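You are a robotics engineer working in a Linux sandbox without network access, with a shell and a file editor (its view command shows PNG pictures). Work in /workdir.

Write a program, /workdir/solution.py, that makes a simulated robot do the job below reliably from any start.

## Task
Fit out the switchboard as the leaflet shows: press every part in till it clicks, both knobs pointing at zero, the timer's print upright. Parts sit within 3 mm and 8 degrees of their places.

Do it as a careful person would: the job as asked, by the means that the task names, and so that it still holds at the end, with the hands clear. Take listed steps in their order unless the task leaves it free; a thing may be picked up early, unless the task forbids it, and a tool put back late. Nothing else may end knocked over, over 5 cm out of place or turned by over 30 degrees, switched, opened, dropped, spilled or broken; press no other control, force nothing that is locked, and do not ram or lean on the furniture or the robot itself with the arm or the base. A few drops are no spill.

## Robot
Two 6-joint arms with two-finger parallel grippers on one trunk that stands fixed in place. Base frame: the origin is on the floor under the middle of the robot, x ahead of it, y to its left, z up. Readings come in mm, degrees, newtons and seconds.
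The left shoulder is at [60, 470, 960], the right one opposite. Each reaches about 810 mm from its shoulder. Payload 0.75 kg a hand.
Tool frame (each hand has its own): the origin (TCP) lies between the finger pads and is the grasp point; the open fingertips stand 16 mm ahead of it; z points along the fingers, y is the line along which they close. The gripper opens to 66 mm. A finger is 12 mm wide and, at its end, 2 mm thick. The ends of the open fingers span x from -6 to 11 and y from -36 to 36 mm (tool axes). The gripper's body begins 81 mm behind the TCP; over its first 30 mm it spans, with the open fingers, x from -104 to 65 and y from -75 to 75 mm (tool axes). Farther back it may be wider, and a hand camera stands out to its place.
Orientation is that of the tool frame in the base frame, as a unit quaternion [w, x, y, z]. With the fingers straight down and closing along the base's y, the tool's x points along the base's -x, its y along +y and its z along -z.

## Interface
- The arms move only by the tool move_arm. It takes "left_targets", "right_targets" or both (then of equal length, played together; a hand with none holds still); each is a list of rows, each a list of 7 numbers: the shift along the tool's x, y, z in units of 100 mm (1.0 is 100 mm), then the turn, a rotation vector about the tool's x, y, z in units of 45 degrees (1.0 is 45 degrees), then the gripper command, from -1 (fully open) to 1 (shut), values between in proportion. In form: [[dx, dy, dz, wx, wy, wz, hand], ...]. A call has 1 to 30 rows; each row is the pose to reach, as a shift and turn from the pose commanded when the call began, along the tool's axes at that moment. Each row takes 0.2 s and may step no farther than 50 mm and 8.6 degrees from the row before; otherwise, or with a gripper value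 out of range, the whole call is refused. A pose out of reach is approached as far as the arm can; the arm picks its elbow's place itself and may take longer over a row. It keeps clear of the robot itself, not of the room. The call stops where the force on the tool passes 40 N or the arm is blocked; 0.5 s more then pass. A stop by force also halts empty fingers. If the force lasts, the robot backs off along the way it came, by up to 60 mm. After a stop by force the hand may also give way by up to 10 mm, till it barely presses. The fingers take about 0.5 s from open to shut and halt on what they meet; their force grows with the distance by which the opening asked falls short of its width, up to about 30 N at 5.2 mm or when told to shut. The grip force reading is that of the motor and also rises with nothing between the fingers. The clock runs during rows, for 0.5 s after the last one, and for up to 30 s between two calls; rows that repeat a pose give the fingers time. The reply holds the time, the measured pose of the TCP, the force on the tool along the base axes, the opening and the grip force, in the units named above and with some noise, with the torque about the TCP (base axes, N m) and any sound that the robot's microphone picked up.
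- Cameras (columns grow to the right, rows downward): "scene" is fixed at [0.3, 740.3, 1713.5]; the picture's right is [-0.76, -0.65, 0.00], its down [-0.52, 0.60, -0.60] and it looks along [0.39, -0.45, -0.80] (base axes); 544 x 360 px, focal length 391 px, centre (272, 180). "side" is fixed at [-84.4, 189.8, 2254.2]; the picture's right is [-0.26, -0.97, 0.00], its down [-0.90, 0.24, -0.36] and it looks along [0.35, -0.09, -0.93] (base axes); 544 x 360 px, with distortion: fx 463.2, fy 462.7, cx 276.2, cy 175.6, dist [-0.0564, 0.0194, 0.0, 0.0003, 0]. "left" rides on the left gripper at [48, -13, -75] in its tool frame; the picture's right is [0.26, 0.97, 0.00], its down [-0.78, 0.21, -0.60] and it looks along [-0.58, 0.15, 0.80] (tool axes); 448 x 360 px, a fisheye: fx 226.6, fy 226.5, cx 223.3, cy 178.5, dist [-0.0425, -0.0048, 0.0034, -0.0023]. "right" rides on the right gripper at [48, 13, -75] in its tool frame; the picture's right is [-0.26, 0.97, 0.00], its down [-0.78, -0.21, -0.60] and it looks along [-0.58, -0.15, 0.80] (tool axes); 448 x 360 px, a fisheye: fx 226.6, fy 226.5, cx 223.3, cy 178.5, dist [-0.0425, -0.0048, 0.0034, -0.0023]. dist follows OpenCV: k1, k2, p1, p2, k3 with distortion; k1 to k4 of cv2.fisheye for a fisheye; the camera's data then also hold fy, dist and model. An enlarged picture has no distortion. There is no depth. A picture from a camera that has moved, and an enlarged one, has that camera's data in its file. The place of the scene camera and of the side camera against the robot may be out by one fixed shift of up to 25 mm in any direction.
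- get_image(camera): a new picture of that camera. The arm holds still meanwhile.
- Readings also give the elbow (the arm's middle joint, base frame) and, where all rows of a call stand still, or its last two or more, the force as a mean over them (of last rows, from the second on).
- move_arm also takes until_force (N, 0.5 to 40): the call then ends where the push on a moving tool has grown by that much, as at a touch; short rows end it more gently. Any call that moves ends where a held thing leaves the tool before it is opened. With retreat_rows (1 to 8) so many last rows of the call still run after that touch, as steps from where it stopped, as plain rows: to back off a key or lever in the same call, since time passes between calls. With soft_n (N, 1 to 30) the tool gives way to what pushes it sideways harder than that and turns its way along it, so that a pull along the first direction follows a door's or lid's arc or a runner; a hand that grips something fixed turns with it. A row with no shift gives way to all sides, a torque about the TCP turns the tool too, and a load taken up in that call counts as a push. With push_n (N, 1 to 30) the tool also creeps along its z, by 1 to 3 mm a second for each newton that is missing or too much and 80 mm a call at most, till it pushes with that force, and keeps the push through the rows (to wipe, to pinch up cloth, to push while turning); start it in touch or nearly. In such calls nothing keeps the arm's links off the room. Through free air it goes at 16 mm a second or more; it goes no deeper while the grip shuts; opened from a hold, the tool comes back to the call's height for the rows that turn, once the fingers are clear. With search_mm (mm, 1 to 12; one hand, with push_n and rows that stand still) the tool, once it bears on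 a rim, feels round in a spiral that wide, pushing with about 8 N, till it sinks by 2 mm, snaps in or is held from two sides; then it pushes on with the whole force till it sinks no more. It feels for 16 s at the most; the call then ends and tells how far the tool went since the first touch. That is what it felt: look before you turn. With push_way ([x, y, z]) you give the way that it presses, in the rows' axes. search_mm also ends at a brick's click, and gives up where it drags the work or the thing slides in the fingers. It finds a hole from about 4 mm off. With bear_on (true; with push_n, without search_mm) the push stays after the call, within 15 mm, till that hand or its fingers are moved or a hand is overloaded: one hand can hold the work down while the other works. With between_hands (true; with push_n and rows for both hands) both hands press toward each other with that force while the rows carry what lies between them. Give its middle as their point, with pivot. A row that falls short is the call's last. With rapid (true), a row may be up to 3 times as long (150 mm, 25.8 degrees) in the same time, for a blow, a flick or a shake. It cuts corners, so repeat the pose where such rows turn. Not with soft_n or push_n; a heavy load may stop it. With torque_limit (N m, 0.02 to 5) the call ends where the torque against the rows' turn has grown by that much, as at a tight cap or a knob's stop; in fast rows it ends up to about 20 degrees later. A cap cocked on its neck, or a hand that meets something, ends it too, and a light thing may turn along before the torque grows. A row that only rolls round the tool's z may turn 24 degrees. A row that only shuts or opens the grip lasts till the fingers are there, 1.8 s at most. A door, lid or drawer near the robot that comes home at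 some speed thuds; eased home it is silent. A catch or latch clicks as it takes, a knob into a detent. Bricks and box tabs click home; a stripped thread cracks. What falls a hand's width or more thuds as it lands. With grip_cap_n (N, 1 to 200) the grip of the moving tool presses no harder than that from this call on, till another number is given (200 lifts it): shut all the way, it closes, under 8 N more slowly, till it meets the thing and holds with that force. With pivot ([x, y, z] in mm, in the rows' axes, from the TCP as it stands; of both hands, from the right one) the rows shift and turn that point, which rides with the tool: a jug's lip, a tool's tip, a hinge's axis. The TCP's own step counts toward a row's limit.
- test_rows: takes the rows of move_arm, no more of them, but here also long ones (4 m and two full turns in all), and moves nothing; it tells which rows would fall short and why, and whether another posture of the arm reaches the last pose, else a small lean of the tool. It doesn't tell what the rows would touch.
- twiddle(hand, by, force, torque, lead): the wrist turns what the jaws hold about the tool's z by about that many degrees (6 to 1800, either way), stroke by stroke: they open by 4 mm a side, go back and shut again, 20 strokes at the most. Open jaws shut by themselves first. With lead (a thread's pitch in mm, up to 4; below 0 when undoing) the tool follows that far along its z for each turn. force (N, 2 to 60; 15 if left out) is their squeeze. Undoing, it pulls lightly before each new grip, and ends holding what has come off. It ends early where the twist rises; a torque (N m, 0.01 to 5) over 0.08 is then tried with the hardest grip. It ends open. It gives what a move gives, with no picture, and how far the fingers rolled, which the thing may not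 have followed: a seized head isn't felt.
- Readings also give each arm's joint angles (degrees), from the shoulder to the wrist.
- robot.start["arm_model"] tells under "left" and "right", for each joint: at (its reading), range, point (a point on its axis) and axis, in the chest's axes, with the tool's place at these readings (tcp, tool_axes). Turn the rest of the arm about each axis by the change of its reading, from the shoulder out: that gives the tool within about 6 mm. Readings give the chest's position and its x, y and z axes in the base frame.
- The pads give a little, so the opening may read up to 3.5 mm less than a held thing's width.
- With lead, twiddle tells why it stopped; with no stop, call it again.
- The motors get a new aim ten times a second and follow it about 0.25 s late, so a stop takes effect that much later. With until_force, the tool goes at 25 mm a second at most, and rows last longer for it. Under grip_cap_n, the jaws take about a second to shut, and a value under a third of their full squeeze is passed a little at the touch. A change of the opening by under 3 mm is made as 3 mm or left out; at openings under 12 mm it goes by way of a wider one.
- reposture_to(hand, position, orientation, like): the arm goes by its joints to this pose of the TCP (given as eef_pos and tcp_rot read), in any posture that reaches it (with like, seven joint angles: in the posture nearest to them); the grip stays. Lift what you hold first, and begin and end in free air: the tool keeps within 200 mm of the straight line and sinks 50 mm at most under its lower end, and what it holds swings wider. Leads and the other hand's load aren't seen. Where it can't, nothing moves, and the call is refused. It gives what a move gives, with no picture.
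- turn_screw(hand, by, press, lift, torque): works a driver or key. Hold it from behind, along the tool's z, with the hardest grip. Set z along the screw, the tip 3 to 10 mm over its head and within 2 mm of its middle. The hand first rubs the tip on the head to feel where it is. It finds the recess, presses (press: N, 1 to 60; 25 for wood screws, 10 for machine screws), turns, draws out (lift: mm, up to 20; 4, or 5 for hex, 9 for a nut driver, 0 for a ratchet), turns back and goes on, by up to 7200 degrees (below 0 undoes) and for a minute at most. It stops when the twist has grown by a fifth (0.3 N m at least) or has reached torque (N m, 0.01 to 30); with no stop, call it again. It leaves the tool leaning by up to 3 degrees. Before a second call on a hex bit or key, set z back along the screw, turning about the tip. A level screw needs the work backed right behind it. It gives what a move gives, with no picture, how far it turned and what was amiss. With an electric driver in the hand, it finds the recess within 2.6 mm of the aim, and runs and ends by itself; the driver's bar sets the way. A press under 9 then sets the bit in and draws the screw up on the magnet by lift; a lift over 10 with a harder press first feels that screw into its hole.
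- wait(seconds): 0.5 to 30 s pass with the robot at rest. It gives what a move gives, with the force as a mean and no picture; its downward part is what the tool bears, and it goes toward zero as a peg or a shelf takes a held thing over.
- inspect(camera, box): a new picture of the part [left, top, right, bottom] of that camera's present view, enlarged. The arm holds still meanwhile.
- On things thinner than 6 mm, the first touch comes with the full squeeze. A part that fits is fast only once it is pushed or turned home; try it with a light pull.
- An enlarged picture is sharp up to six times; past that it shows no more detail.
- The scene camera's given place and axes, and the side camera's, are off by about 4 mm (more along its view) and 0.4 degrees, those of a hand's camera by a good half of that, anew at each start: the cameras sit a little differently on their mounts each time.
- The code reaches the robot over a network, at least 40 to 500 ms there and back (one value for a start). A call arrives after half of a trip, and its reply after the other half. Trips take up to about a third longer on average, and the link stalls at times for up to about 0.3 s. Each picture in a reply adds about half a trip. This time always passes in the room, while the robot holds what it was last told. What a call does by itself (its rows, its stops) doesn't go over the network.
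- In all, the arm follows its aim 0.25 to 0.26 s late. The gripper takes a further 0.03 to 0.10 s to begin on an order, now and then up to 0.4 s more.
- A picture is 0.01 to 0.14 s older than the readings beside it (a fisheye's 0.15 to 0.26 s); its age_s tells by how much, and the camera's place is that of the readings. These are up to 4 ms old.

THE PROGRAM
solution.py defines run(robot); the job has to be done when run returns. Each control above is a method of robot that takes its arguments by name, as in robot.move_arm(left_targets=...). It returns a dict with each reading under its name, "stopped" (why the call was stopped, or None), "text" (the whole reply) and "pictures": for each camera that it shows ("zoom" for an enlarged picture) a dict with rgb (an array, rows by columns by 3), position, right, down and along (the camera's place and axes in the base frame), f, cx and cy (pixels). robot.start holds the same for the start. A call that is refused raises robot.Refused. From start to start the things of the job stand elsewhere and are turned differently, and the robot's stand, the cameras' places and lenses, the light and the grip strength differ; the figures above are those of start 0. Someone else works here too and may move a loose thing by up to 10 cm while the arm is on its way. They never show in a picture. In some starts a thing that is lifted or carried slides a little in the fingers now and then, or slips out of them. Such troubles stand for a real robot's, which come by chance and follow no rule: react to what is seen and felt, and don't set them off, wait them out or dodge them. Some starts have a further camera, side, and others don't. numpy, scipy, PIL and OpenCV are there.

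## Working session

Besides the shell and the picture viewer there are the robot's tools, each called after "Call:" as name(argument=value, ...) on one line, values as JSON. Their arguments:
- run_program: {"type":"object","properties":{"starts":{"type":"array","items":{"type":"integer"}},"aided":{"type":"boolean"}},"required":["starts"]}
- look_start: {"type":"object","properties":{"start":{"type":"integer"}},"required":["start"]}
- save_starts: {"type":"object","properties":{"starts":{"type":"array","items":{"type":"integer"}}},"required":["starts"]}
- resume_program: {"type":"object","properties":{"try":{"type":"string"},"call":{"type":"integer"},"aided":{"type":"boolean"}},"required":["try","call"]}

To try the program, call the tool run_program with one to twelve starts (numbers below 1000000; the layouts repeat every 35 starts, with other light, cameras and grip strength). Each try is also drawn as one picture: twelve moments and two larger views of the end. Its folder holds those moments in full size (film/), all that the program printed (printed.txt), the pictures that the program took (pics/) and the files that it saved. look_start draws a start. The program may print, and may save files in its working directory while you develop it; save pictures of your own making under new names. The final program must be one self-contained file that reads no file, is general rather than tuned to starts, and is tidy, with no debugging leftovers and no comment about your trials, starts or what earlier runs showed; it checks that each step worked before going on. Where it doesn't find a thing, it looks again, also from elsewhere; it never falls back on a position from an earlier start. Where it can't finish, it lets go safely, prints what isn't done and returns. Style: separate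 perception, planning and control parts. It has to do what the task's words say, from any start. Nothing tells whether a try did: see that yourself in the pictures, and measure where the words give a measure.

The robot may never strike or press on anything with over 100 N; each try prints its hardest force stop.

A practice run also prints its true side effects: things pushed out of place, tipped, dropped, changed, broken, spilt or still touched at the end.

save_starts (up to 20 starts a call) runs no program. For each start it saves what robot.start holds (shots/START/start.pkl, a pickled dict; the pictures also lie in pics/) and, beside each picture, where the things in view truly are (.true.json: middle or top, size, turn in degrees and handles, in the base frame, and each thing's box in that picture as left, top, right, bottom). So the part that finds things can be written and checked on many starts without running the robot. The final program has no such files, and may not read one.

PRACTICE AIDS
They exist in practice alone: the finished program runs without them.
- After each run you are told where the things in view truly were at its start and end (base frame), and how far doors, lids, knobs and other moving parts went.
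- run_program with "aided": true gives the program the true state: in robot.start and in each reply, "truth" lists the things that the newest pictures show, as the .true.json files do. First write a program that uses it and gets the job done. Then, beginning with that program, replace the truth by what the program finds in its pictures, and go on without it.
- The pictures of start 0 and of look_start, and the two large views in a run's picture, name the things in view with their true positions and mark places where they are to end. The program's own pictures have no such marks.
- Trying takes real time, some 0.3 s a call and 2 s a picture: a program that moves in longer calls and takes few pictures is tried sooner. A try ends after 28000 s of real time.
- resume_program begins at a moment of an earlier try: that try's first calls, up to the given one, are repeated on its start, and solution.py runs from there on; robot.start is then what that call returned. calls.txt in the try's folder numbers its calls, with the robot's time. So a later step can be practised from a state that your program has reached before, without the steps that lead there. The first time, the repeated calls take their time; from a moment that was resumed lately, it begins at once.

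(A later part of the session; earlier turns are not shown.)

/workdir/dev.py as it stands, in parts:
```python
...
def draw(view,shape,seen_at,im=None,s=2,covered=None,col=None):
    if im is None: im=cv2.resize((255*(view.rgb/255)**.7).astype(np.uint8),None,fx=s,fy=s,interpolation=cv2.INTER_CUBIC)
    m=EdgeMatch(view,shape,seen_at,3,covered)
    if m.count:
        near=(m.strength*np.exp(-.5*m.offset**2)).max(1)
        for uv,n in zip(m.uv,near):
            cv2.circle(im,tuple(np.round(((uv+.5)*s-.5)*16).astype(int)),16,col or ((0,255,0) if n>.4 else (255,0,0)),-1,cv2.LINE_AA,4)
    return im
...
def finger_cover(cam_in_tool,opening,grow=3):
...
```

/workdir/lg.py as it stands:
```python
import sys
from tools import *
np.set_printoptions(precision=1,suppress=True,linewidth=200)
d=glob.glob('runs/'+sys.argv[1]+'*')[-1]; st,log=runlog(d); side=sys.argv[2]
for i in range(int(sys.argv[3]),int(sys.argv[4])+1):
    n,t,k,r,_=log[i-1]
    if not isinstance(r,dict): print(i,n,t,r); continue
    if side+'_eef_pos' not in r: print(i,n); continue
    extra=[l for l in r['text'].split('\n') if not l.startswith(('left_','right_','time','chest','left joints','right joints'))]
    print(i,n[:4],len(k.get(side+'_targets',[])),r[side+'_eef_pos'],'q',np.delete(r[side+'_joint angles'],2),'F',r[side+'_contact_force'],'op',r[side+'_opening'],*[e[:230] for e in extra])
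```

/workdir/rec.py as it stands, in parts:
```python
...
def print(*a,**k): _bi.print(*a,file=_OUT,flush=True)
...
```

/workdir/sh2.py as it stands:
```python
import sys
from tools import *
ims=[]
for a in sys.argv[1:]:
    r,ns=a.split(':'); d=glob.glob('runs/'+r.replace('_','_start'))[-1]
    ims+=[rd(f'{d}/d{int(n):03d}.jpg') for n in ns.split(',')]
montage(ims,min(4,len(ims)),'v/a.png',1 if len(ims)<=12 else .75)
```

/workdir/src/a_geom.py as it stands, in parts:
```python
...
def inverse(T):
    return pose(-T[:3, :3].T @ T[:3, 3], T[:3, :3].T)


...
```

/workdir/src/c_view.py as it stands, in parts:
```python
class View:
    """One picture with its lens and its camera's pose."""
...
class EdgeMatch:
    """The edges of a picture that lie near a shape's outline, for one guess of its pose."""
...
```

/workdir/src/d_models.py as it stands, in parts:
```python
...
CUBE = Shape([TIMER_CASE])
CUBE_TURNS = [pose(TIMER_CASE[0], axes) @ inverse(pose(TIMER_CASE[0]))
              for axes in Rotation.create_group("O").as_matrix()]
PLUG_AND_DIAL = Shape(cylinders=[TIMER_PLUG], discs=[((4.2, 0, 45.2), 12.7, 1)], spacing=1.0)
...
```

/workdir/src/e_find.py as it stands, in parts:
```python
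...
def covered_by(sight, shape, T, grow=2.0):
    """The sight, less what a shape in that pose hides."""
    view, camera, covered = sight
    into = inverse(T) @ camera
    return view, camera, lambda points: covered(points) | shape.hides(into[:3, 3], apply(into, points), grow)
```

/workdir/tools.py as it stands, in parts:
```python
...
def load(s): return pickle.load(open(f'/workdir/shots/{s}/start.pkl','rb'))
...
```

```bash
cd /workdir && cat src/e_find.py
```

```text
def plan_view(view, camera, frame, half, scale, covered=None):
    """The picture laid on the xy plane of a frame (rows along x, columns along y), and where it is valid."""
    x, y = np.meshgrid(*(np.arange(-h, h + 1e-6, scale) for h in half), indexing="ij")
    points = apply(inverse(camera) @ frame, np.c_[x.ravel(), y.ravel(), 0 * x.ravel()])
    valid = view.shows(points)
    if covered is not None:
        valid[valid] = ~covered(points[valid])
    return view.sample(view.tone, view.pixels(points).reshape(*x.shape, 2)), valid.reshape(x.shape)


def board_pattern(scale):
    """How light the board and the table round it look from above."""
    x, y = np.meshgrid(*(np.arange(-h, h + 1e-6, scale) for h in (130, 190)), indexing="ij")
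    pattern = np.full(x.shape, 0.4, np.float32)
    pattern[(abs(x) < BOARD_SIZE[0] / 2 + 3) & (abs(y) < BOARD_SIZE[1] / 2 + 3)] = 0.2
    pattern[(abs(x) < BOARD_SIZE[0] / 2 - 6) & (abs(y) < BOARD_SIZE[1] / 2 - 6)] = 0.8
    for middle, length, width, _, _ in SOCKETS[3:]:
        pattern[(abs(x - SOCKET_ROW) < length / 2) & (abs(y - middle) < width / 2)] = -0.4
    pattern[np.hypot(x - RING[0], y - RING[1]) < 21] = -0.4
    return cv2.GaussianBlur(pattern, (0, 0), 1.0)


def search_board(view, camera, covered, lean):
    """The board's pose, with no guess of it; the camera may lean by some degrees more than it is said to."""
    scale, half = 5.0, (350, 450)
    pattern, found = board_pattern(scale), []
    leans = (-lean, 0, lean) if lean else (0,)
    for about_x, about_y, yaw in itertools.product(leans, leans, range(-30, 31, 6)):
        eye = pose(camera[:3, 3])
        frame = (eye @ turn("x", about_x) @ turn("y", about_y) @ inverse(eye)
                 @ shift(480, 0, TABLE_HEIGHT + BOARD_SIZE[2]) @ turn("z", yaw))
        colour, valid = plan_view(view, camera, frame, half, scale, covered)
        valid = valid.astype(np.float32)
        light = colour.mean(2) * valid

        def total(image, weight):
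            return cv2.matchTemplate(image, weight, cv2.TM_CCORR)

        ones = np.ones_like(pattern)
        count = np.maximum(total(valid, ones), 1)
        a, b = total(light, ones), total(valid, pattern)
        spread = (total(light ** 2, ones) - a * a / count) * (total(valid, pattern ** 2) - b * b / count)
        score = (total(light, pattern) - a * b / count) / np.sqrt(np.maximum(spread, 1.0))
        score *= np.minimum(count / pattern.size / 0.7, 1)
        _, best, _, (column, row) = cv2.minMaxLoc(score)
        at = (np.array([row, column]) + (np.array(pattern.shape) - 1) / 2) * scale - half
        found.append((best, frame @ shift(*at, 0)))
    found.sort(key=lambda f: -f[0])
    slack = (20, 20, 20, lean + 0.5, lean + 0.5, 6)
    fits = [fit_shape([(view, camera, covered)], BOARD, guess, slack, (10, 7, 5, 3, 2)) for _, guess in found[:5]]
    return max(fits, key=lambda fit: fit[1])




class Tints:
    """A picture laid on a plane, in colours that are relative to the bare table's.

    tint has three channels, all logarithms: red over green, blue over green, and lightness.
    valid marks the points that have nothing but the table, or what lies on it, behind them.
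    """

    def __init__(self, sight, bench, frame, half, scale):
        view, camera, covered = sight
        self.frame, self.half, self.scale, self.eye = frame, np.array(half), scale, camera[:3, 3]
        colour, self.valid = plan_view(view, camera, frame, half, scale, covered)
        ground = self.behind(np.argwhere(self.valid), TABLE_HEIGHT + 8)
        x, y, _ = apply(inverse(bench.board), ground).T
        on_table = (x > TABLE[0][0] - 8) & (x < TABLE[0][1]) & (y > TABLE[1][0] - 8) & (y < TABLE[1][1] + 8)
        self.valid[self.valid] = on_table & ~bench.hides(self.eye, ground, grow=5)
        log = np.log(colour + 0.12 * colour.mean(2, keepdims=True) + 0.01)
        tint = np.dstack([log[..., 0] - log[..., 1], log[..., 2] - log[..., 1], log.mean(2)])
        greenish = self.valid & (tint[..., 0] + tint[..., 1] < -0.28)
        bare = np.median(tint[greenish], axis=0) if greenish.any() else np.zeros(3)
        weight = (greenish & (np.linalg.norm((tint - bare)[..., :2], axis=2) < 0.12)).astype(np.float32)

        def spread(image):
            return cv2.blur(cv2.blur(image, (int(70 / scale),) * 2), (int(70 / scale),) * 2)

        self.tint = tint - (spread(tint * weight[..., None]) + 0.01 * bare) / (spread(weight)[..., None] + 0.01)

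    def behind(self, cells, height):
        """The points at some height that show in these cells (row, column)."""
        ray = apply(self.frame, np.c_[cells * self.scale - self.half, np.zeros(len(cells))]) - self.eye
        return self.eye + ray * ((height - self.eye[2]) / np.minimum(ray[:, 2:], -1e-3))

    def cells(self, points):
        eye, points = apply(inverse(self.frame), self.eye), apply(inverse(self.frame), points)
        return ((eye + (points - eye) * eye[2] / (eye[2] - points[:, 2:]))[:, :2] + self.half) / self.scale

    def unlike(self, tint):
        """How far each point is from a colour, in light or in shade."""
        hue, strength = np.array(tint[:2]), np.linalg.norm(tint[:2])
        fade = np.clip(self.tint[..., :2] @ hue / max(strength ** 2, 1e-6), 0.75, 1.25)
        off = np.linalg.norm(self.tint[..., :2] - fade[..., None] * hue, axis=2) / (0.055 + 0.1 * strength)
        darker = tint[2] - self.tint[..., 2]
        return np.hypot(off, np.maximum(darker / 0.4, -darker / 0.2))

    def shows(self, kind):
        """From 0 to 1: whether each point has the colour of that kind of part and not the table's."""
        own = self.unlike(kind.tint)
        return np.clip(3.5 - own, 0, 1) * np.clip(0.5 + self.unlike((0, 0, 0)) - own, 0, 1) * self.valid


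def whole_table(sight, bench):
    return Tints(sight, bench, bench.board @ shift(110, 0, 10 - BOARD_SIZE[2]), (320, 470), 2.5)


def find_leaflet(sights, bench):
    """The leaflet's pose and the share of its outline that is seen."""
    frame, half = bench.board @ shift(200, 0, -BOARD_SIZE[2]), (130, 450)
    pictures = [Tints(sight, bench, frame, half, 2.5) for sight in sights]
    white = sum(np.clip(p.tint[..., 2] - 0.3, -0.3, 0.3) * p.valid for p in pictures).astype(np.float32)
    x, y = np.meshgrid(np.arange(-50, 51, 2.5), np.arange(-250, 251, 2.5), indexing="ij")
    guesses = []
    for yaw in range(-9, 10, 3):
        behind = x + y * np.tan(np.radians(yaw))
        pattern = np.where((behind > 0) & (abs(y) < LEAFLET_SIZE[0] / 2), 1, -1) * (abs(behind) < 25)
        _, score, _, (column, row) = cv2.minMaxLoc(cv2.matchTemplate(white, pattern.astype(np.float32), cv2.TM_CCORR))
        foot = np.array([row, column]) * 2.5 + (50, 250) - half
        guesses.append((score, frame @ shift(*foot, 0) @ turn("z", yaw) @ turn("y", LEAFLET_LEAN)))
    fits = [fit_shape(sights, LEAFLET, guess, (6, 15, 3, 0.7, 0.5, 2), (10, 7, 4, 3))
            for _, guess in sorted(guesses, key=lambda guess: -guess[0])[:3]]
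    return max(fits, key=lambda fit: fit[1])[:2]


def spot_parts(tints, kinds):
    """(strength, kind, point) for each blot of a kind's colour and about its size, the best first."""
    spots = []
    for kind in kinds:
        size = int(round(kind.girth / tints.scale))
        shows = tints.shows(kind).astype(np.float32)
        wide = (3 * size,) * 2
        around = cv2.blur(shows, wide) / (cv2.blur(tints.valid.astype(np.float32), wide) + 0.01)
        strength = cv2.GaussianBlur(shows, (0, 0), size / 4) - 1.5 * around
        peaks = (strength > 0.25) & (strength == cv2.dilate(strength, np.ones((size + 1, size + 1))))
        spots += [(value, kind, point) for value, point
                  in zip(strength[peaks], tints.behind(np.argwhere(peaks), TABLE_HEIGHT + kind.girth / 2))]
    return sorted(spots, key=lambda spot: -spot[0])


class Closeup:
    """The evidence for one kind of part in a picture, round a point."""

    def __init__(self, sight, bench, kind, point):
        self.sight, self.kind, self.point = sight, kind, point
        toward = unit(sight[1][:3, 3] - point)
        right = unit(np.cross(sight[1][:3, 1], toward))
        frame = pose(point, np.array([right, np.cross(toward, right), toward]).T)
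        self.reach = int(kind.radius * 1.25) + 2
        self.tints = tints = Tints(sight, bench, frame, (self.reach + 25,) * 2, 1.0)
        self.own = tints.shows(kind)
        self.bare = np.clip(3 - tints.unlike((0, 0, -0.1)), 0, 1) * tints.valid * (1 - self.own)
        self.other = tints.valid - self.own - self.bare
        self.for_body = (self.own - self.bare - 0.3 * self.other).astype(np.float32)
        self.for_trim = (self.other - 0.5 * self.bare - 0.5 * self.own).astype(np.float32)

    def silhouette(self, T, size, corner=0):
        """Masks of the part's coloured body and of its other pieces."""
        image = np.zeros((size, size), np.uint8)
        solids = [(i, apply(T, solid)) for i, solid in enumerate(self.kind.shape.solids)]
        for i, solid in sorted(solids, key=lambda s: -np.linalg.norm(s[1].mean(0) - self.tints.eye)):
            cells = np.round((self.tints.cells(solid) - corner) * 16).astype(np.int32)
            cv2.fillConvexPoly(image, cv2.convexHull(cells[:, ::-1].copy()), 1 if i in self.kind.body else 2, shift=4)
        return (image == 1).astype(np.float32), (image == 2).astype(np.float32)

    def guesses(self, attitudes):
        """Resting poses in these attitudes, each slid to where its silhouette fits best, the best first."""
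        found = []
        for attitude in attitudes:
            T = resting(self.kind, 0, 0, attitude)
            height = apply(T, self.kind.middle)[2]
            start = self.tints.behind(self.tints.half[None], height)[0]
            body, trim = self.silhouette(shift(*start[:2], 0) @ T, 2 * self.reach + 1, 25)
            score = (cv2.matchTemplate(self.for_body, body, cv2.TM_CCORR)
                     + cv2.matchTemplate(self.for_trim, trim, cv2.TM_CCORR))
            _, best, _, (column, row) = cv2.minMaxLoc(score)
            middle = self.tints.behind(np.array([[row, column]]) + self.reach, height)[0]
            found.append((best, shift(*middle[:2], 0) @ T))
        return [T for _, T in sorted(found, key=lambda f: -f[0])]

    def overlap(self, T):
        """How well the silhouette and the colours in the picture agree, from 0 to 1."""
        body, trim = self.silhouette(T, len(self.own))
        inside = body + trim
        agreed = (body * (self.own + 0.6 * self.other) + trim * (self.other + 0.3 * (self.bare + self.own))).sum()
        spilt = ((cv2.dilate(inside, np.ones((21, 21))) - inside) * (self.own + self.other)).sum()
        return agreed / (max((inside * self.tints.valid).sum(), 0.6 * inside.sum()) + spilt)

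    def fit(self, guess):
        """The part's pose near a guess, and how well it fits, from 0 to 1."""
        level, pixel = abs(guess[2, :3]), self.sight[0].focal[0] / np.linalg.norm(self.point - self.tints.eye)
        slack = np.r_[4 - 2 * level, 0.7 + 6 * level]
        T = fit_shape([self.sight], self.kind.shape, guess, slack, (3 * pixel, 1.5 * pixel, 4))[0]
        T, support = fit_marked(self.sight, self.kind, T, slack)
        return T, np.sqrt(support * self.overlap(T))

    def locate(self):
        """The same with no guess: the part may rest in any way."""
        fits = [(T, quality * likely) for attitudes, likely in attitudes_of(self.kind)
                for T, quality in map(self.fit, self.guesses(attitudes)[:1 + len(attitudes) // 10])]
        return max(fits, key=lambda fit: fit[1])


@functools.lru_cache(None)
def attitudes_of(kind):
    """The ways in which a part of that kind can rest, by stance, each with a weight for how likely it is."""
    period = 10 if kind.round else 90 if kind is TIMER else 180
    stances = [(UPRIGHT, period, 1.0 if kind.round else 0.95), (UPSIDE_DOWN, period, 0.9),
               (ON_FLANK[0], 360, 0.9 if kind.round else 1.0)]
    stances += [(ON_END[0], 360, 0.95)] * (kind is RELAY) + [(TIPPED[0], 360, 0.98)] * kind.name.endswith("fuse")
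    return [([turn("z", yaw) @ stance for yaw in range(0, span, 10)], likely) for stance, span, likely in stances]


def settled_attitudes(kind, T):
    """The attitudes in which a part may have come to rest from a pose that is close to them."""
    attitude, up = pose(axes=T[:3, :3]), T[2, :3]
    return [attitude @ step_pose(np.r_[0, 0, 0, np.degrees(np.cross(stance[2, :3], up))])
            for stance in kind.stances if stance[2, :3] @ up > 0.96] or [attitude]


def read_pointer(sight, T):
    """The turn about its axis that brings a knob's pose in line with its pointer; None if that isn't seen."""
    view, camera, covered = sight
    if unit(apply(inverse(T), camera[:3, 3]) - (0, 0, KNOB.top))[2] < 0.2:
        return None
    line, contrasts = np.array([(x, 0, 19.9) for x in range(3, 11)]), {}
    for angle in range(-180, 180, 3):
        ends = [apply(inverse(camera) @ T @ turn("z", angle + half), line) for half in (0, 180)]
        light, dark = (view.sample(view.tone, view.pixels(end)[None]).mean() + 0.01 for end in ends)
        contrasts[angle] = np.log(light / dark) * all((view.shows(end) & ~covered(end)).mean() > 0.7 for end in ends)
    angle = max(contrasts, key=lambda angle: contrasts[angle] + 0.3 * (abs(angle) < 22))
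    if contrasts[angle] < 0.6:
        return None
    guess = T @ turn("z", angle)
    pointer = fit_shape([sight], POINTER_SHAPE, guess, (1.5, 1.5, 0.1, 0.1, 0.1, 12), (8, 5, 3, 3))[0]
    return angle + pose_step(inverse(guess) @ pointer)[5]


def read_timer(sight, T):
    """The turn of the timer's cube that explains its plug and dial best, the evidence for that turn,
    and its lead over the next best.  The pose is left as it is unless the picture is against it."""
    view, camera, covered = covered_by(sight, CUBE, T, -0.3)
    scores = []
    for cube_turn in CUBE_TURNS:
        match, score = EdgeMatch(view, PLUG_AND_DIAL, inverse(camera) @ T @ cube_turn, 5, covered), 0.0
        if match.count:
            near = (match.strength ** 2 * np.exp(-0.125 * match.offset ** 2)).max(1)
            score = (near - 0.4) @ np.where(match.kind == 1, 0.3, 1.0)
        scores.append(score)
    best = np.argmax(np.array(scores) + [8 * np.allclose(cube_turn, UPRIGHT) for cube_turn in CUBE_TURNS])
    return CUBE_TURNS[best], scores[best], scores[best] - np.delete(scores, best).max()


def marks_show(sight, kind, T):
    """Whether a sight leaves no doubt about how a part is turned."""
    if kind is KNOB:
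        return read_pointer(sight, T) is not None
    return kind is not TIMER or read_timer(sight, T)[2] > 10


def fit_marked(sight, kind, T, slack):
    """The last step in fitting a part, which heeds its marks: the pose, and the share of outline found."""
    mend, trust = UPRIGHT, 1.0
    angle = read_pointer(sight, T) if kind is KNOB else None
    if angle is not None:
        mend, slack = turn("z", angle), np.r_[slack[:5], 0.05]
    if kind is TIMER:
        mend, evidence, _ = read_timer(sight, T)
        trust = np.interp(evidence, (-5, 3), (0.4, 1))
    T, support, _ = fit_shape([sight], kind.shape, T @ mend, (slack.reshape(2, 3) @ abs(mend[:3, :3])).ravel(), (4, 3))
    return T, support * trust


def edge_directions(view):
    """For each pixel a vector, its angle twice that of the edge there and its length near 1 on a clear edge;
    and a mask of the crests of such edges."""
    tone = cv2.GaussianBlur(np.sqrt(view.tone + 0.01), (0, 0), 1.0) / 0.07
    field = ((cv2.Sobel(tone, -1, 1, 0) + 1j * cv2.Sobel(tone, -1, 0, 1)) ** 2).mean(2)
    slope = 100 * np.sqrt(field)
    crests = cv2.Canny(slope.real.astype(np.int16), slope.imag.astype(np.int16), 110, 110, L2gradient=True)
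    field /= abs(field) + 1
    return np.dstack([field.real, field.imag]).astype(np.float32), crests > 0


class Likeness:
    """How a part looks when the fingers have just shut on it, to tell later how it has slid between them.

    Sights and poses are given in the tool's frame.
    """

    def __init__(self, sight, kind, guess):
        view, camera, covered = sight
        closing = abs(guess[1, :3])
        self.hold, self.support, _ = fit_shape([sight], kind.shape, guess, np.r_[2 - closing, 1 + 0.3 * closing],
                                               (12, 8, 5, 3))
        field, crests = edge_directions(view)
        rows, columns = np.nonzero(crests)
        rays = unit(np.c_[(np.c_[columns, rows] - view.centre) / view.focal, np.ones(len(rows))])
        into, points = inverse(self.hold) @ camera, np.zeros_like(rays)
        for _ in range(40):
            left = kind.shape.distance(apply(into, points)) - 0.5
            points += rays * np.clip(left, 0, 50)[:, None]
        on_part = np.flatnonzero((left < 0.1) & ~covered(points))
        on_part = on_part[::len(on_part) // 600 + 1]
        self.points, self.marks = apply(camera, points[on_part]), field[rows, columns][on_part]
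        self.support *= len(on_part) > 30

    def track(self, sight):
        """The part's pose in a later sight, and how alike the two then are, from 0 to 1."""
        view, camera, _ = sight
        field, centre = edge_directions(view)[0], self.points.mean(0)
        ray = unit((centre - camera[:3, 3]) * [1, 0, 1])
        over = np.cross(ray, [0, 1, 0])

        def slide(step):
            return pose(centre + step[0] * over + step[1] * ray) @ turn("y", step[2]) @ pose(-centre)

        def scores(steps, blur, every):
            seen_at, marks = inverse(camera) @ np.array([slide(step) for step in steps]), self.marks[::every]
            points = self.points[::every] @ seen_at[:, :3, :3].transpose(0, 2, 1) + seen_at[:, None, :3, 3]
            pixels = view.pixels(points.reshape(-1, 3)).reshape(len(steps), -1, 2)
            return (view.sample(cv2.GaussianBlur(field, (0, 0), blur), pixels) * marks).sum((1, 2)) / (marks ** 2).sum()

        best = np.zeros(3)
        for spans, counts, blur, every in (((18, 12, 21), (61, 11, 15), 2.0, 3), ((0.8, 2, 3), (9, 9, 9), 0.5, 2)):
            steps = best + list(itertools.product(*map(np.linspace, np.negative(spans), spans, counts)))
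            best = steps[np.argmax(scores(steps, blur, every) - 0.004 * np.linalg.norm(steps * [1, 1, 2], axis=1))]
        unmoved, moved = scores([np.zeros(3), best], 0.5, 1)
        return (slide(best) @ self.hold, moved) if moved > unmoved + 0.03 else (self.hold, unmoved)


def fit_seated(sight, kind, goal):
    """The pose of a part that is more or less deep in its seat, and its share of outline found."""
    slack = np.array([0.8, 0.8, 3, 1.5, 1.5, 4])
    fits = [fit_shape([sight], kind.shape, goal @ shift(0, 0, z), slack, (14, 8, 5, 3)) for z in (0, 4, 8, 12)]
    return fit_marked(sight, kind, max(fits, key=lambda fit: fit[1])[0], np.ones(6))


def covered_by(sight, shape, T, grow=2.0):
    """The sight, less what a shape in that pose hides."""
    view, camera, covered = sight
    into = inverse(T) @ camera
    return view, camera, lambda points: covered(points) | shape.hides(into[:3, 3], apply(into, points), grow)
```

```bash
cd /workdir && python3 sh2.py 026_27:7,8,47,48,50,51,52,53
```

```text
(no output)
```

View /workdir/v/a.png

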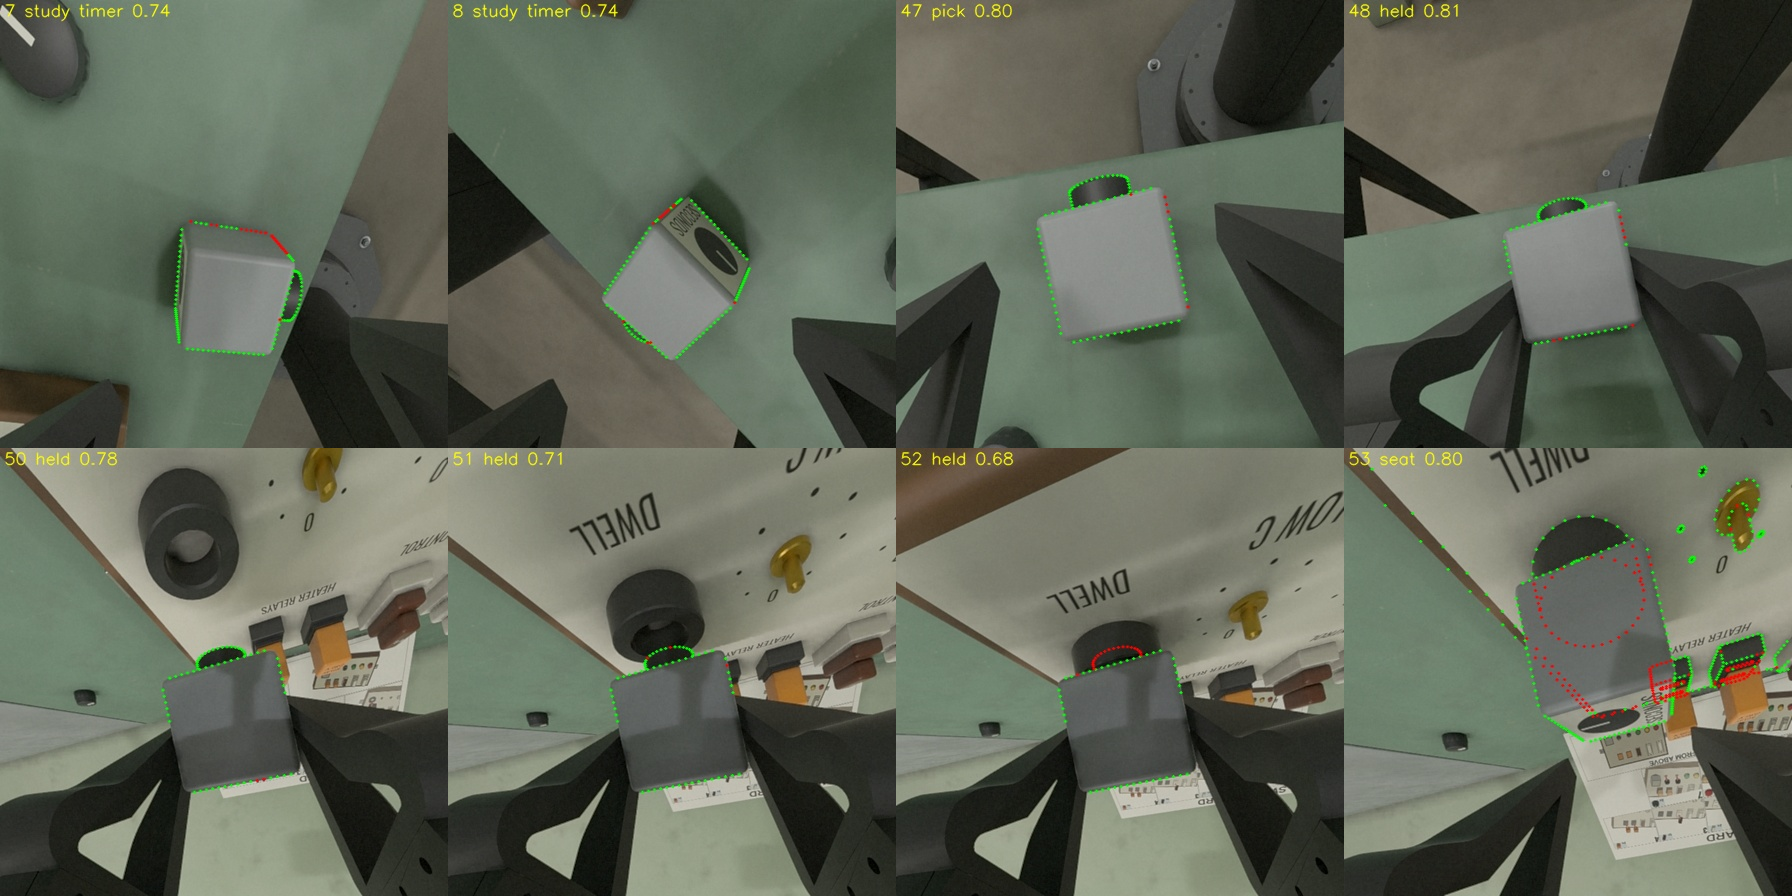

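```bash
cd /workdir && cat > t73.py <<'E'
from dev import *
D=pickle.load(open('runs/026_start27/D.pkl','rb'))
for x in D:
    if x['n'] in (7,8,47,48,53):
        T=x['T'][0]; print(x['n'],x['name'],'x',T[:3,0],'z',T[:3,2])
        view=View(x['pic']); sight=(view,x['cam'],finger_cover(x['mount'],x['opening']))
        v,camera,covered=covered_by(sight,CUBE,T,-0.3); sc=[]
        for ct in CUBE_TURNS:
            m=EdgeMatch(view,PLUG_AND_DIAL,inverse(camera)@T@ct,5,covered); s=0
            if m.count:
                near=(m.strength**2*np.exp(-0.125*m.offset**2)).max(1); s=(near-.4)@np.where(m.kind==1,.3,1.)
            sc.append((round(s,1),m.count,np.round(ct[:3,0]).astype(int).tolist(),np.round(ct[:3,2]).astype(int).tolist()))
        print(sorted(sc)[::-1][:6])
        if x['n']==8: cv2.imwrite('v/a.png',draw(view,PLUG_AND_DIAL,inverse(camera)@T,covered=covered)[...,::-1])
E
python3 t73.py
```

```text
7 study timer 0.74 x [ 0.01  0.01 -1.  ] z [1.   0.1  0.01]
[(np.float64(14.8), 34, [1, 0, 0], [0, 0, 1]), (np.float64(14.8), 34, [-1, 0, 0], [0, 0, 1]), (np.float64(14.3), 33, [0, 1, 0], [0, 0, 1]), (np.float64(14.3), 33, [0, -1, 0], [0, 0, 1]), (np.float64(-1.7), 78, [1, 0, 0], [0, 0, -1]), (np.float64(-1.7), 78, [-1, 0, 0], [0, 0, -1])]
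8 study timer 0.74 x [ 0.01 -0.   -1.  ] z [0.99 0.11 0.01]
[(np.float64(33.1), 74, [0, -1, 0], [0, 0, 1]), (np.float64(-1.6), 75, [1, 0, 0], [0, 0, 1]), (np.float64(-3.0), 75, [-1, 0, 0], [0, 0, 1]), (np.float64(-3.7), 74, [0, 1, 0], [0, 0, 1]), (np.float64(-11.1), 102, [0, 1, 0], [0, 0, -1]), (np.float64(-11.1), 102, [0, -1, 0], [0, 0, -1])]
47 pick 0.80 x [ 0.    0.01 -1.  ] z [0.99 0.11 0.  ]
[(np.float64(17.9), 41, [0, 1, 0], [0, 0, 1]), (np.float64(17.9), 41, [0, -1, 0], [0, 0, 1]), (np.float64(17.5), 40, [1, 0, 0], [0, 0, 1]), (np.float64(17.5), 40, [-1, 0, 0], [0, 0, 1]), (np.float64(-15.9), 40, [1, 0, 0], [0, 1, 0]), (np.float64(-15.9), 40, [-1, 0, 0], [0, 1, 0])]
48 held 0.81 x [ 0.01  0.01 -1.  ] z [0.99 0.11 0.02]
[(np.float64(13.5), 31, [0, 1, 0], [0, 0, 1]), (np.float64(13.5), 31, [0, -1, 0], [0, 0, 1]), (np.float64(12.9), 30, [1, 0, 0], [0, 0, 1]), (np.float64(12.9), 30, [-1, 0, 0], [0, 0, 1]), (0, 0, [1, 0, 0], [0, 1, 0]), (0, 0, [1, 0, 0], [0, -1, 0])]
53 seat 0.80 x [-0. -1.  0.] z [-0.01  0.    1.  ]
[(np.float64(31.1), 64, [1, 0, 0], [0, 0, 1]), (np.float64(-0.5), 65, [0, 1, 0], [0, 0, 1]), (np.float64(-1.3), 64, [-1, 0, 0], [0, 0, 1]), (np.float64(-3.1), 65, [0, -1, 0], [0, 0, 1]), (np.float64(-7.9), 101, [1, 0, 0], [0, 0, -1]), (np.float64(-7.9), 101, [-1, 0, 0], [0, 0, -1])]
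```

View /workdir/v/a.png

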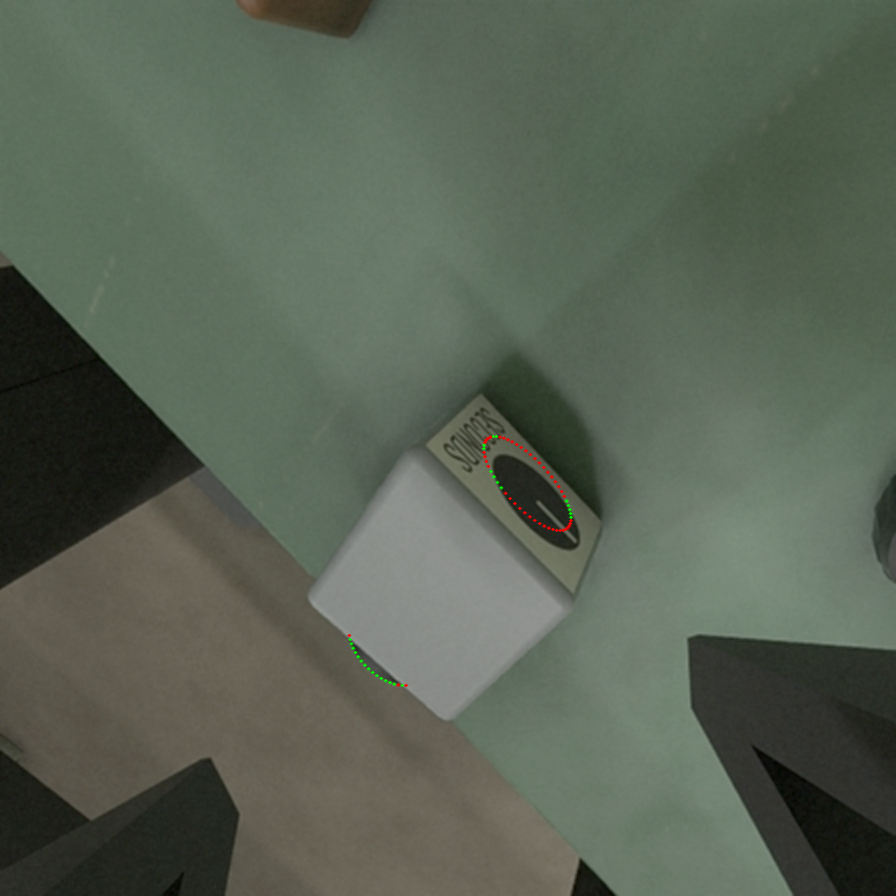

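```bash
cd /workdir && grep -n -B12 -A5 TROUBLE runs/026_start33/out.txt | cut -c1-170 | tail -60; echo; grep -n -B7 -A3 TROUBLE runs/026_start6/out.txt | cut -c1-170;  echo; grep -n -B6 -A2 TROUBLE runs/026_start32/out.txt | cut -c1-170
```

```text
37-      heard snap
38-    push 20 [0.1 0.7 0.4] [-6.2  4.7 21.1]
39-== porcelain fuse left stops 1   cost 11.8 width 28 z [-0.3  1.  -0. ] t=240
40-[20 c120]    see 0.86 [ 0.2 -0.5  2.1] 0.2 err [3.2 3.8 2.2] tilt 90/90
41-    at pick [-0.3 -1.   0.8] [-8.6  4.8  2.8]
42-    width 27.2 28
43-[21 c132]    held 27.2 0.77 [-0.2  0.  -0.4 -0.  -0.1  0.2]
44-[22 c134]    held 27.2 0.87 [0. 0. 0. 0. 0. 0.]
45-[23 c136]    held 27.2 0.84 [0. 0. 0. 0. 0. 0.]
46-    put [0.4 1.9 1.7] [-4.4  6.8 11.6]
47-== porcelain fuse right stops 0   cost 3.7 width 58 z [-0.   0.8 -0.7] t=287
48-[24 c148]    see 0.04 [35.3 -3.7  3.5] 10.3 err [-45.2  32.1   2.2] tilt 100/92
49:  TROUBLE the part isn't where it was c148
50-[25 c153]  study yellow lens left [300.6 133.6 749.6] 0.83 err [ 4.2 -2.3 -0. ] tilt 0/0 True
51-[26 c155]  study porcelain fuse left [373.5 132.6 752.1] 0.08 err [-46.3  17.3  -1.3] tilt 90/101 True
52-[27 c171]  study porcelain fuse left [442.6  97.  754. ] 0.83 err [2.9 1.1 1.3] tilt 100/101 True
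53-== porcelain fuse left stops 1   cost 10.1 width 58 z [-0.  1. -0.] t=346
54-[28 c173]    see 0.86 [-0.6  0.6  1.6] 0.4 err [2.3 1.7 1.1] tilt 100/101
--
236-    trial 5/0 [-1.2  1.7 -3.7] [-4.4 -5.7  6.6]
237-    trial 5/0 [-1.1  0.9 -7.2] [-1.8 -3.2  3.9]
238-[90 c535]    held 21.7 0.64 [0. 0. 0. 0. 0. 0.]
239-    stands [-1.1 -0.1  2.4 -0.4 -0.1 -0.2]
240-    push 12 [0.3 0.6 0.2] [ 0.4  1.5 11.7]
241-      heard snap
242-    push 16 [ 0.8  0.5 -1.1] [ 3.7  4.2 21.7]
243-== knob right stops 0   cost -0.3 width 28 z [ 0.1  0.1 -1. ] t=937
244-[91 c542]    see 0.71 [-0.4  0.1  2.1] 0.9 err [6.5 2.4 2.2] tilt 0/0
245-    at pick [ 0.  -1.   0.6] [ 0.2 -0.7 -5.6]
246-    width 26.2 27.5
247-[92 c552]    held 26.2 0.16 [ 0.8  0.4  1.   0.5 -0.   0.7]
248:  TROUBLE the part isn't held as it should be c553
249-[93 c556]  study knob right [ 614.5 -342.6  750. ] 0.72 err [6.4 2.3 2. ] tilt 1/0 True
250-== knob right stops 0   cost -0.1 width 28 z [ 0.2  0.  -1. ] t=964
251-[94 c558]    see 0.71 [-0.2  0.3  2.6] 1.4 err [6.5 2.6 2.6] tilt 1/0
252-    at pick [-1.7 -0.  -1.3] [-11.   -3.5   2. ]
253-    width 27.0 27.5
--
264-    push 12 [ 0.2 -0.1  0.7] [ 2.9  4.1 13.8]
265-      heard snap
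266-    push 16 [ 0.8  0.  -0.1] [ 1.1 -0.1 20.9]
267-    board 0.52 [ 0.4  0.1 -0.  -0.6  0.1 -0.2]
268-[100 c590]    seat 0.56 [-0.2 -0.3  0.1 -0.5  0.3 -0.2]
269-== knob right stops 1   cost 6.0 width 28 z [-0.7 -0.2 -0.7] t=1011
270-[101 c592]    see 0.69 [-0.6  0.5  1.6] 0.8 err [6.  4.  1.5] tilt 1/0
271-    at pick [-0.1 -1.4  0. ] [-5.   0.3  3. ]
272-    width 26.2 27.5
273-[102 c604]    held 26.2 0.38 [  -0.4   -0.3    0.5    0.9   -0.7 -156. ]
274-[103 c606]    held 26.2 0.77 [0. 0. 0. 0. 0. 0.]
275-    off plan 8.5 155.7
276:  TROUBLE the part lies wrongly in the fingers c606
277-    put [0.7 0.7 1.4] [-6.6 -2.3 10.6]
278-[104 c622]  study knob right [ 419.  -468.1  750.3] 0.66 err [7.4 1.5 1.5] tilt 1/0 True
279-== knob right stops 0   cost -0.5 width 28 z [ 0. -0. -1.] t=1064
280-[105 c624]    see 0.67 [-1.  -0.2  1. ] 2.9 err [7.  1.3 1.2] tilt 1/0
281-    at pick [-1.2 -0.  -0.1] [-2.   0.3  1.8]

182-[70 c395]    held 21.8 0.59 [0. 0. 0. 0. 0. 0.]
183-    stands [ 0.9  0.1  1.1  0.2 -0.  -0. ]
184-      heard snap
185-    push 12 [ 0.1 -0.3 -0.1] [-1.7  2.9 14.9]
186-== yellow lens left stops 0   cost 4.1 width 23 z [ 0.6 -0.3 -0.7] t=652
187-[71 c401]    see 0.89 [-0.3  0.6  2.6] 0.3 err [-6.   4.2  2.2] tilt 0/0
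188-    at pick [ 0.2  4.  -3.1] [10.9 -4.8  4.4]
189:  TROUBLE the hand doesn't get to the part c410
190-[72 c413]  study yellow lens left [697.  137.2 749.6] 0.89 err [-5.3  3.4  1.8] tilt 0/0 True
191-== yellow lens left stops 0   cost 8.1 width 23 z [ 0.6 -0.3 -0.7] t=676
192-[73 c415]    see 0.88 [-0.5  0.8  2.5] 0.1 err [-5.8  4.3  2.2] tilt 0/0
193-    at pick [-1.   1.6 -2.6] [ 6.2 -3.1 -5.3]
194-    width 21.7 23
195-[74 c426]    held 21.7 0.68 [ 1.2  0.2  0.9 -0.1 -0.8 -0. ]
196-[75 c428]    held 21.7 0.70 [0. 0. 0. 0. 0. 0.]
197-    off plan 3.9 0.7
198:  TROUBLE the part lies wrongly in the fingers c428
199-    put [-0.5  0.   1.7] [-4.2  3.1  9.9]
200-[76 c443]  study yellow lens left [313.2 210.9 749.7] 0.84 err [-6.5  0.6  0.6] tilt 0/0 True
201-== yellow lens left stops 0   cost -0.4 width 23 z [-0.1  0.2 -1. ] t=726

17-[11 c77]  study porcelain fuse left [294.  436.2 754. ] 0.83 err [ 1.9 -1.2  1.7] tilt 90/90 True
18-[12 c79]  study porcelain fuse left [508.1 430.  754. ] 0.77 err [ 3.6 -1.5  2.6] tilt 89/90 True
19-== relay left stops 1 rough  cost 8.9 width 36 z [-0.4  0.9  0.1] t=157
20-[13 c81]    see 0.66 [1.2 0.8 2.8] 0.7 err [ 2.  -1.9  3.2] tilt 90/91
21-    at pick [-0.1 -0.1 -0.8] [-0.3 -0.7 -5. ]
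22-    width 44.0 35.75
23:  TROUBLE the fingers didn't shut on the part c92
24-[14 c96]  study relay right [539.   13.1 751.5] 0.77 err [ 2.3 -2.4  2.7] tilt 89/91 True
25-== relay left stops 1 rough  cost 9.9 width 36 z [-0.4  0.9  0.1] t=201
26-[15 c99]    see 0.61 [0.5 1.5 2.2] 1.0 err [ 2.9 -0.9  2.6] tilt 90/91
27-    at pick [-0.1  0.6 -0.5] [ 15.  -15.3  -3.7]
28-    width 44.2 35.75
29:  TROUBLE the fingers didn't shut on the part c110
30-[16 c114]  study relay right [537.9  10.1 751.4] 0.77 err [ 2.4 -2.6  2.9] tilt 89/91 True
31-== relay right stops 1 rough  cost 10.1 width 36 z [-0.2  0.9 -0.3] t=252
--
134-    push 20 [0.7 0.  4.4] [-11.3 -11.2  25.2]
135-    push 23 [0.5 0.2 4.3] [-5.  -7.  26.4]
136-      heard snap
137-== relay right stops 0   cost 2.6 width 29 z [-0.   0.8 -0.6] t=616
138-[51 c344]    see 0.81 [ 1.3 -1.1  2.3] 0.5 err [ 1.1 -2.3  3. ] tilt 91/91
139-    at pick [2.2 2.1 4.9] [5.5 3.7 0.8]
140:  TROUBLE the hand doesn't get to the part c354
141-[52 c357]  study knob right [ 460.5 -194.9  749.9] 0.80 err [-0.3 -1.8  2.2] tilt 0/0 True
142-[53 c359]  study relay right [ 440.1 -132.3  751.5] 0.81 err [-0.4 -1.4  2.8] tilt 91/91 True
--
169-    at pick [-0.1  0.8 -0.3] [-6.  -2.6  3.7]
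170-    width 44.2 45
171-[61 c407]    held 44.2 0.84 [ 0.2 -0.6 -0.7 -0.2  0.  -0.2]
172-[62 c409]    held 44.2 0.90 [0. 0. 0. 0. 0. 0.]
173-[63 c411]    held 44.2 0.81 [0. 0. 0. 0. 0. 0.]
174-    put [ 0.3 -0.3  6.4] [-7.2 -6.2 21.5]
175:  TROUBLE something is in the way c416
176-    put [2.  0.6 5.6] [-1.9 -2.3 22.4]
177-[64 c430]  study timer right [ 383.9 -285.   762.4] 0.78 err [-0.4 -1.2  2.9] tilt 90/90 False
```

```bash
cd /workdir && python3 sh2.py 026_33:92,101,102,103,104 026_32:13,51,63 ; grep -n "knob" runs/026_start33/out.txt | head -4;  python3 lg.py 026_start32 right 345 355; python3 lg.py 026_start32 right 411 417
```

```text
13:[7 c67]  study knob right [ 608.4 -342.4  753.4] 0.71 err [6.8 2.3 2.2] tilt 1/0 True
17:[11 c77]  study knob right [ 742.8 -348.7  753.4] 0.69 err [6.4 3.5 1.6] tilt 0/0 True
243:== knob right stops 0   cost -0.3 width 28 z [ 0.1  0.1 -1. ] t=937
249:[93 c556]  study knob right [ 614.5 -342.6  750. ] 0.72 err [6.4 2.3 2. ] tilt 1/0 True
345 move 4 [443.1, -133.5, 802.4] q [  29.7   55.2   57.9   30.8   86.7 -123.9] F [-9.9, -4.9, 3.4] op 45.0
346 move 4 [443.9, -133.6, 792.5] q [  29.7   56.2   57.9   30.8   85.7 -124.5] F [-6.9, -3.3, 2.4] op 45.0
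347 move 4 [443.9, -133.5, 779.8] q [  29.7   57.7   57.7   30.9   84.7 -125. ] F [-8.7, -5.0, 2.7] op 45.0
348 move 2 [442.5, -132.3, 777.4] q [  29.9   57.7   58.    30.9   84.2 -125.5] F [1.9, 0.1, 1.1] op 45.0
349 move 2 [442.2, -132.8, 776.9] q [  29.9   57.7   58.    30.7   84.2 -125.3] F [-11.5, -6.8, 3.4] op 45.0
350 move 4 [440.4, -134.5, 767.6] q [  29.9   58.8   57.9   30.6   84.1 -125.2] F [-10.2, -5.7, 3.1] op 45.0
351 move 4 [441.2, -134.1, 761.2] q [  29.9   59.4   57.9   30.6   83.1 -125.9] F [-2.0, -1.4, 2.8] op 45.0
352 move 2 [439.5, -134.9, 755.6] q [  29.9   60.1   57.8   30.6   83.1 -126. ] F [-10.4, -6.6, 3.9] op 45.0
353 move 2 [443.8, -131.4, 763.2] q [  29.9   59.3   57.7   31.    82.6 -126.5] F [7.0, 3.5, -3.9] op 45.0
354 move 2 [443.8, -131.1, 762.8] q [  29.9   59.3   57.8   31.2   82.4 -126.4] F [5.5, 3.7, 0.8] op 45.0
355 move 6 [444.5, -130.6, 796.7] q [  30.1   55.2   58.7   30.5   84.5 -124.5] F [11.4, 6.6, -4.2] op 45.0
411 inspect
412 move 4 [391.0, -291.3, 801.9] q [ 28.9  21.5 114.5  -1.7  43.3 -99.7] F [1.0, 1.0, 3.0] op 44.2
413 move 4 [392.1, -291.9, 788.1] q [ 28.8  23.6 114.5  -1.8  41.3 -99.7] F [0.6, -0.3, 3.2] op 44.2
414 move 4 [391.8, -291.9, 776.3] q [ 28.8  25.2 114.8  -1.9  39.4 -99.6] F [0.8, -0.3, 2.4] op 44.2
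415 move 2 [391.3, -291.3, 773.1] q [ 29.   25.6 114.9  -2.   38.8 -99.6] F [2.3, 1.1, 2.9] op 44.2
416 move 4 [391.5, -290.8, 771.7] q [ 29.1  25.9 115.   -2.2  38.3 -99.5] F [-7.2, -6.2, 21.5] op 44.2
417 move 6 [391.4, -289.6, 803.2] q [ 29.2  21.4 114.3  -1.8  43.5 -99.6] F [-1.4, 1.0, -6.8] op 44.2
```

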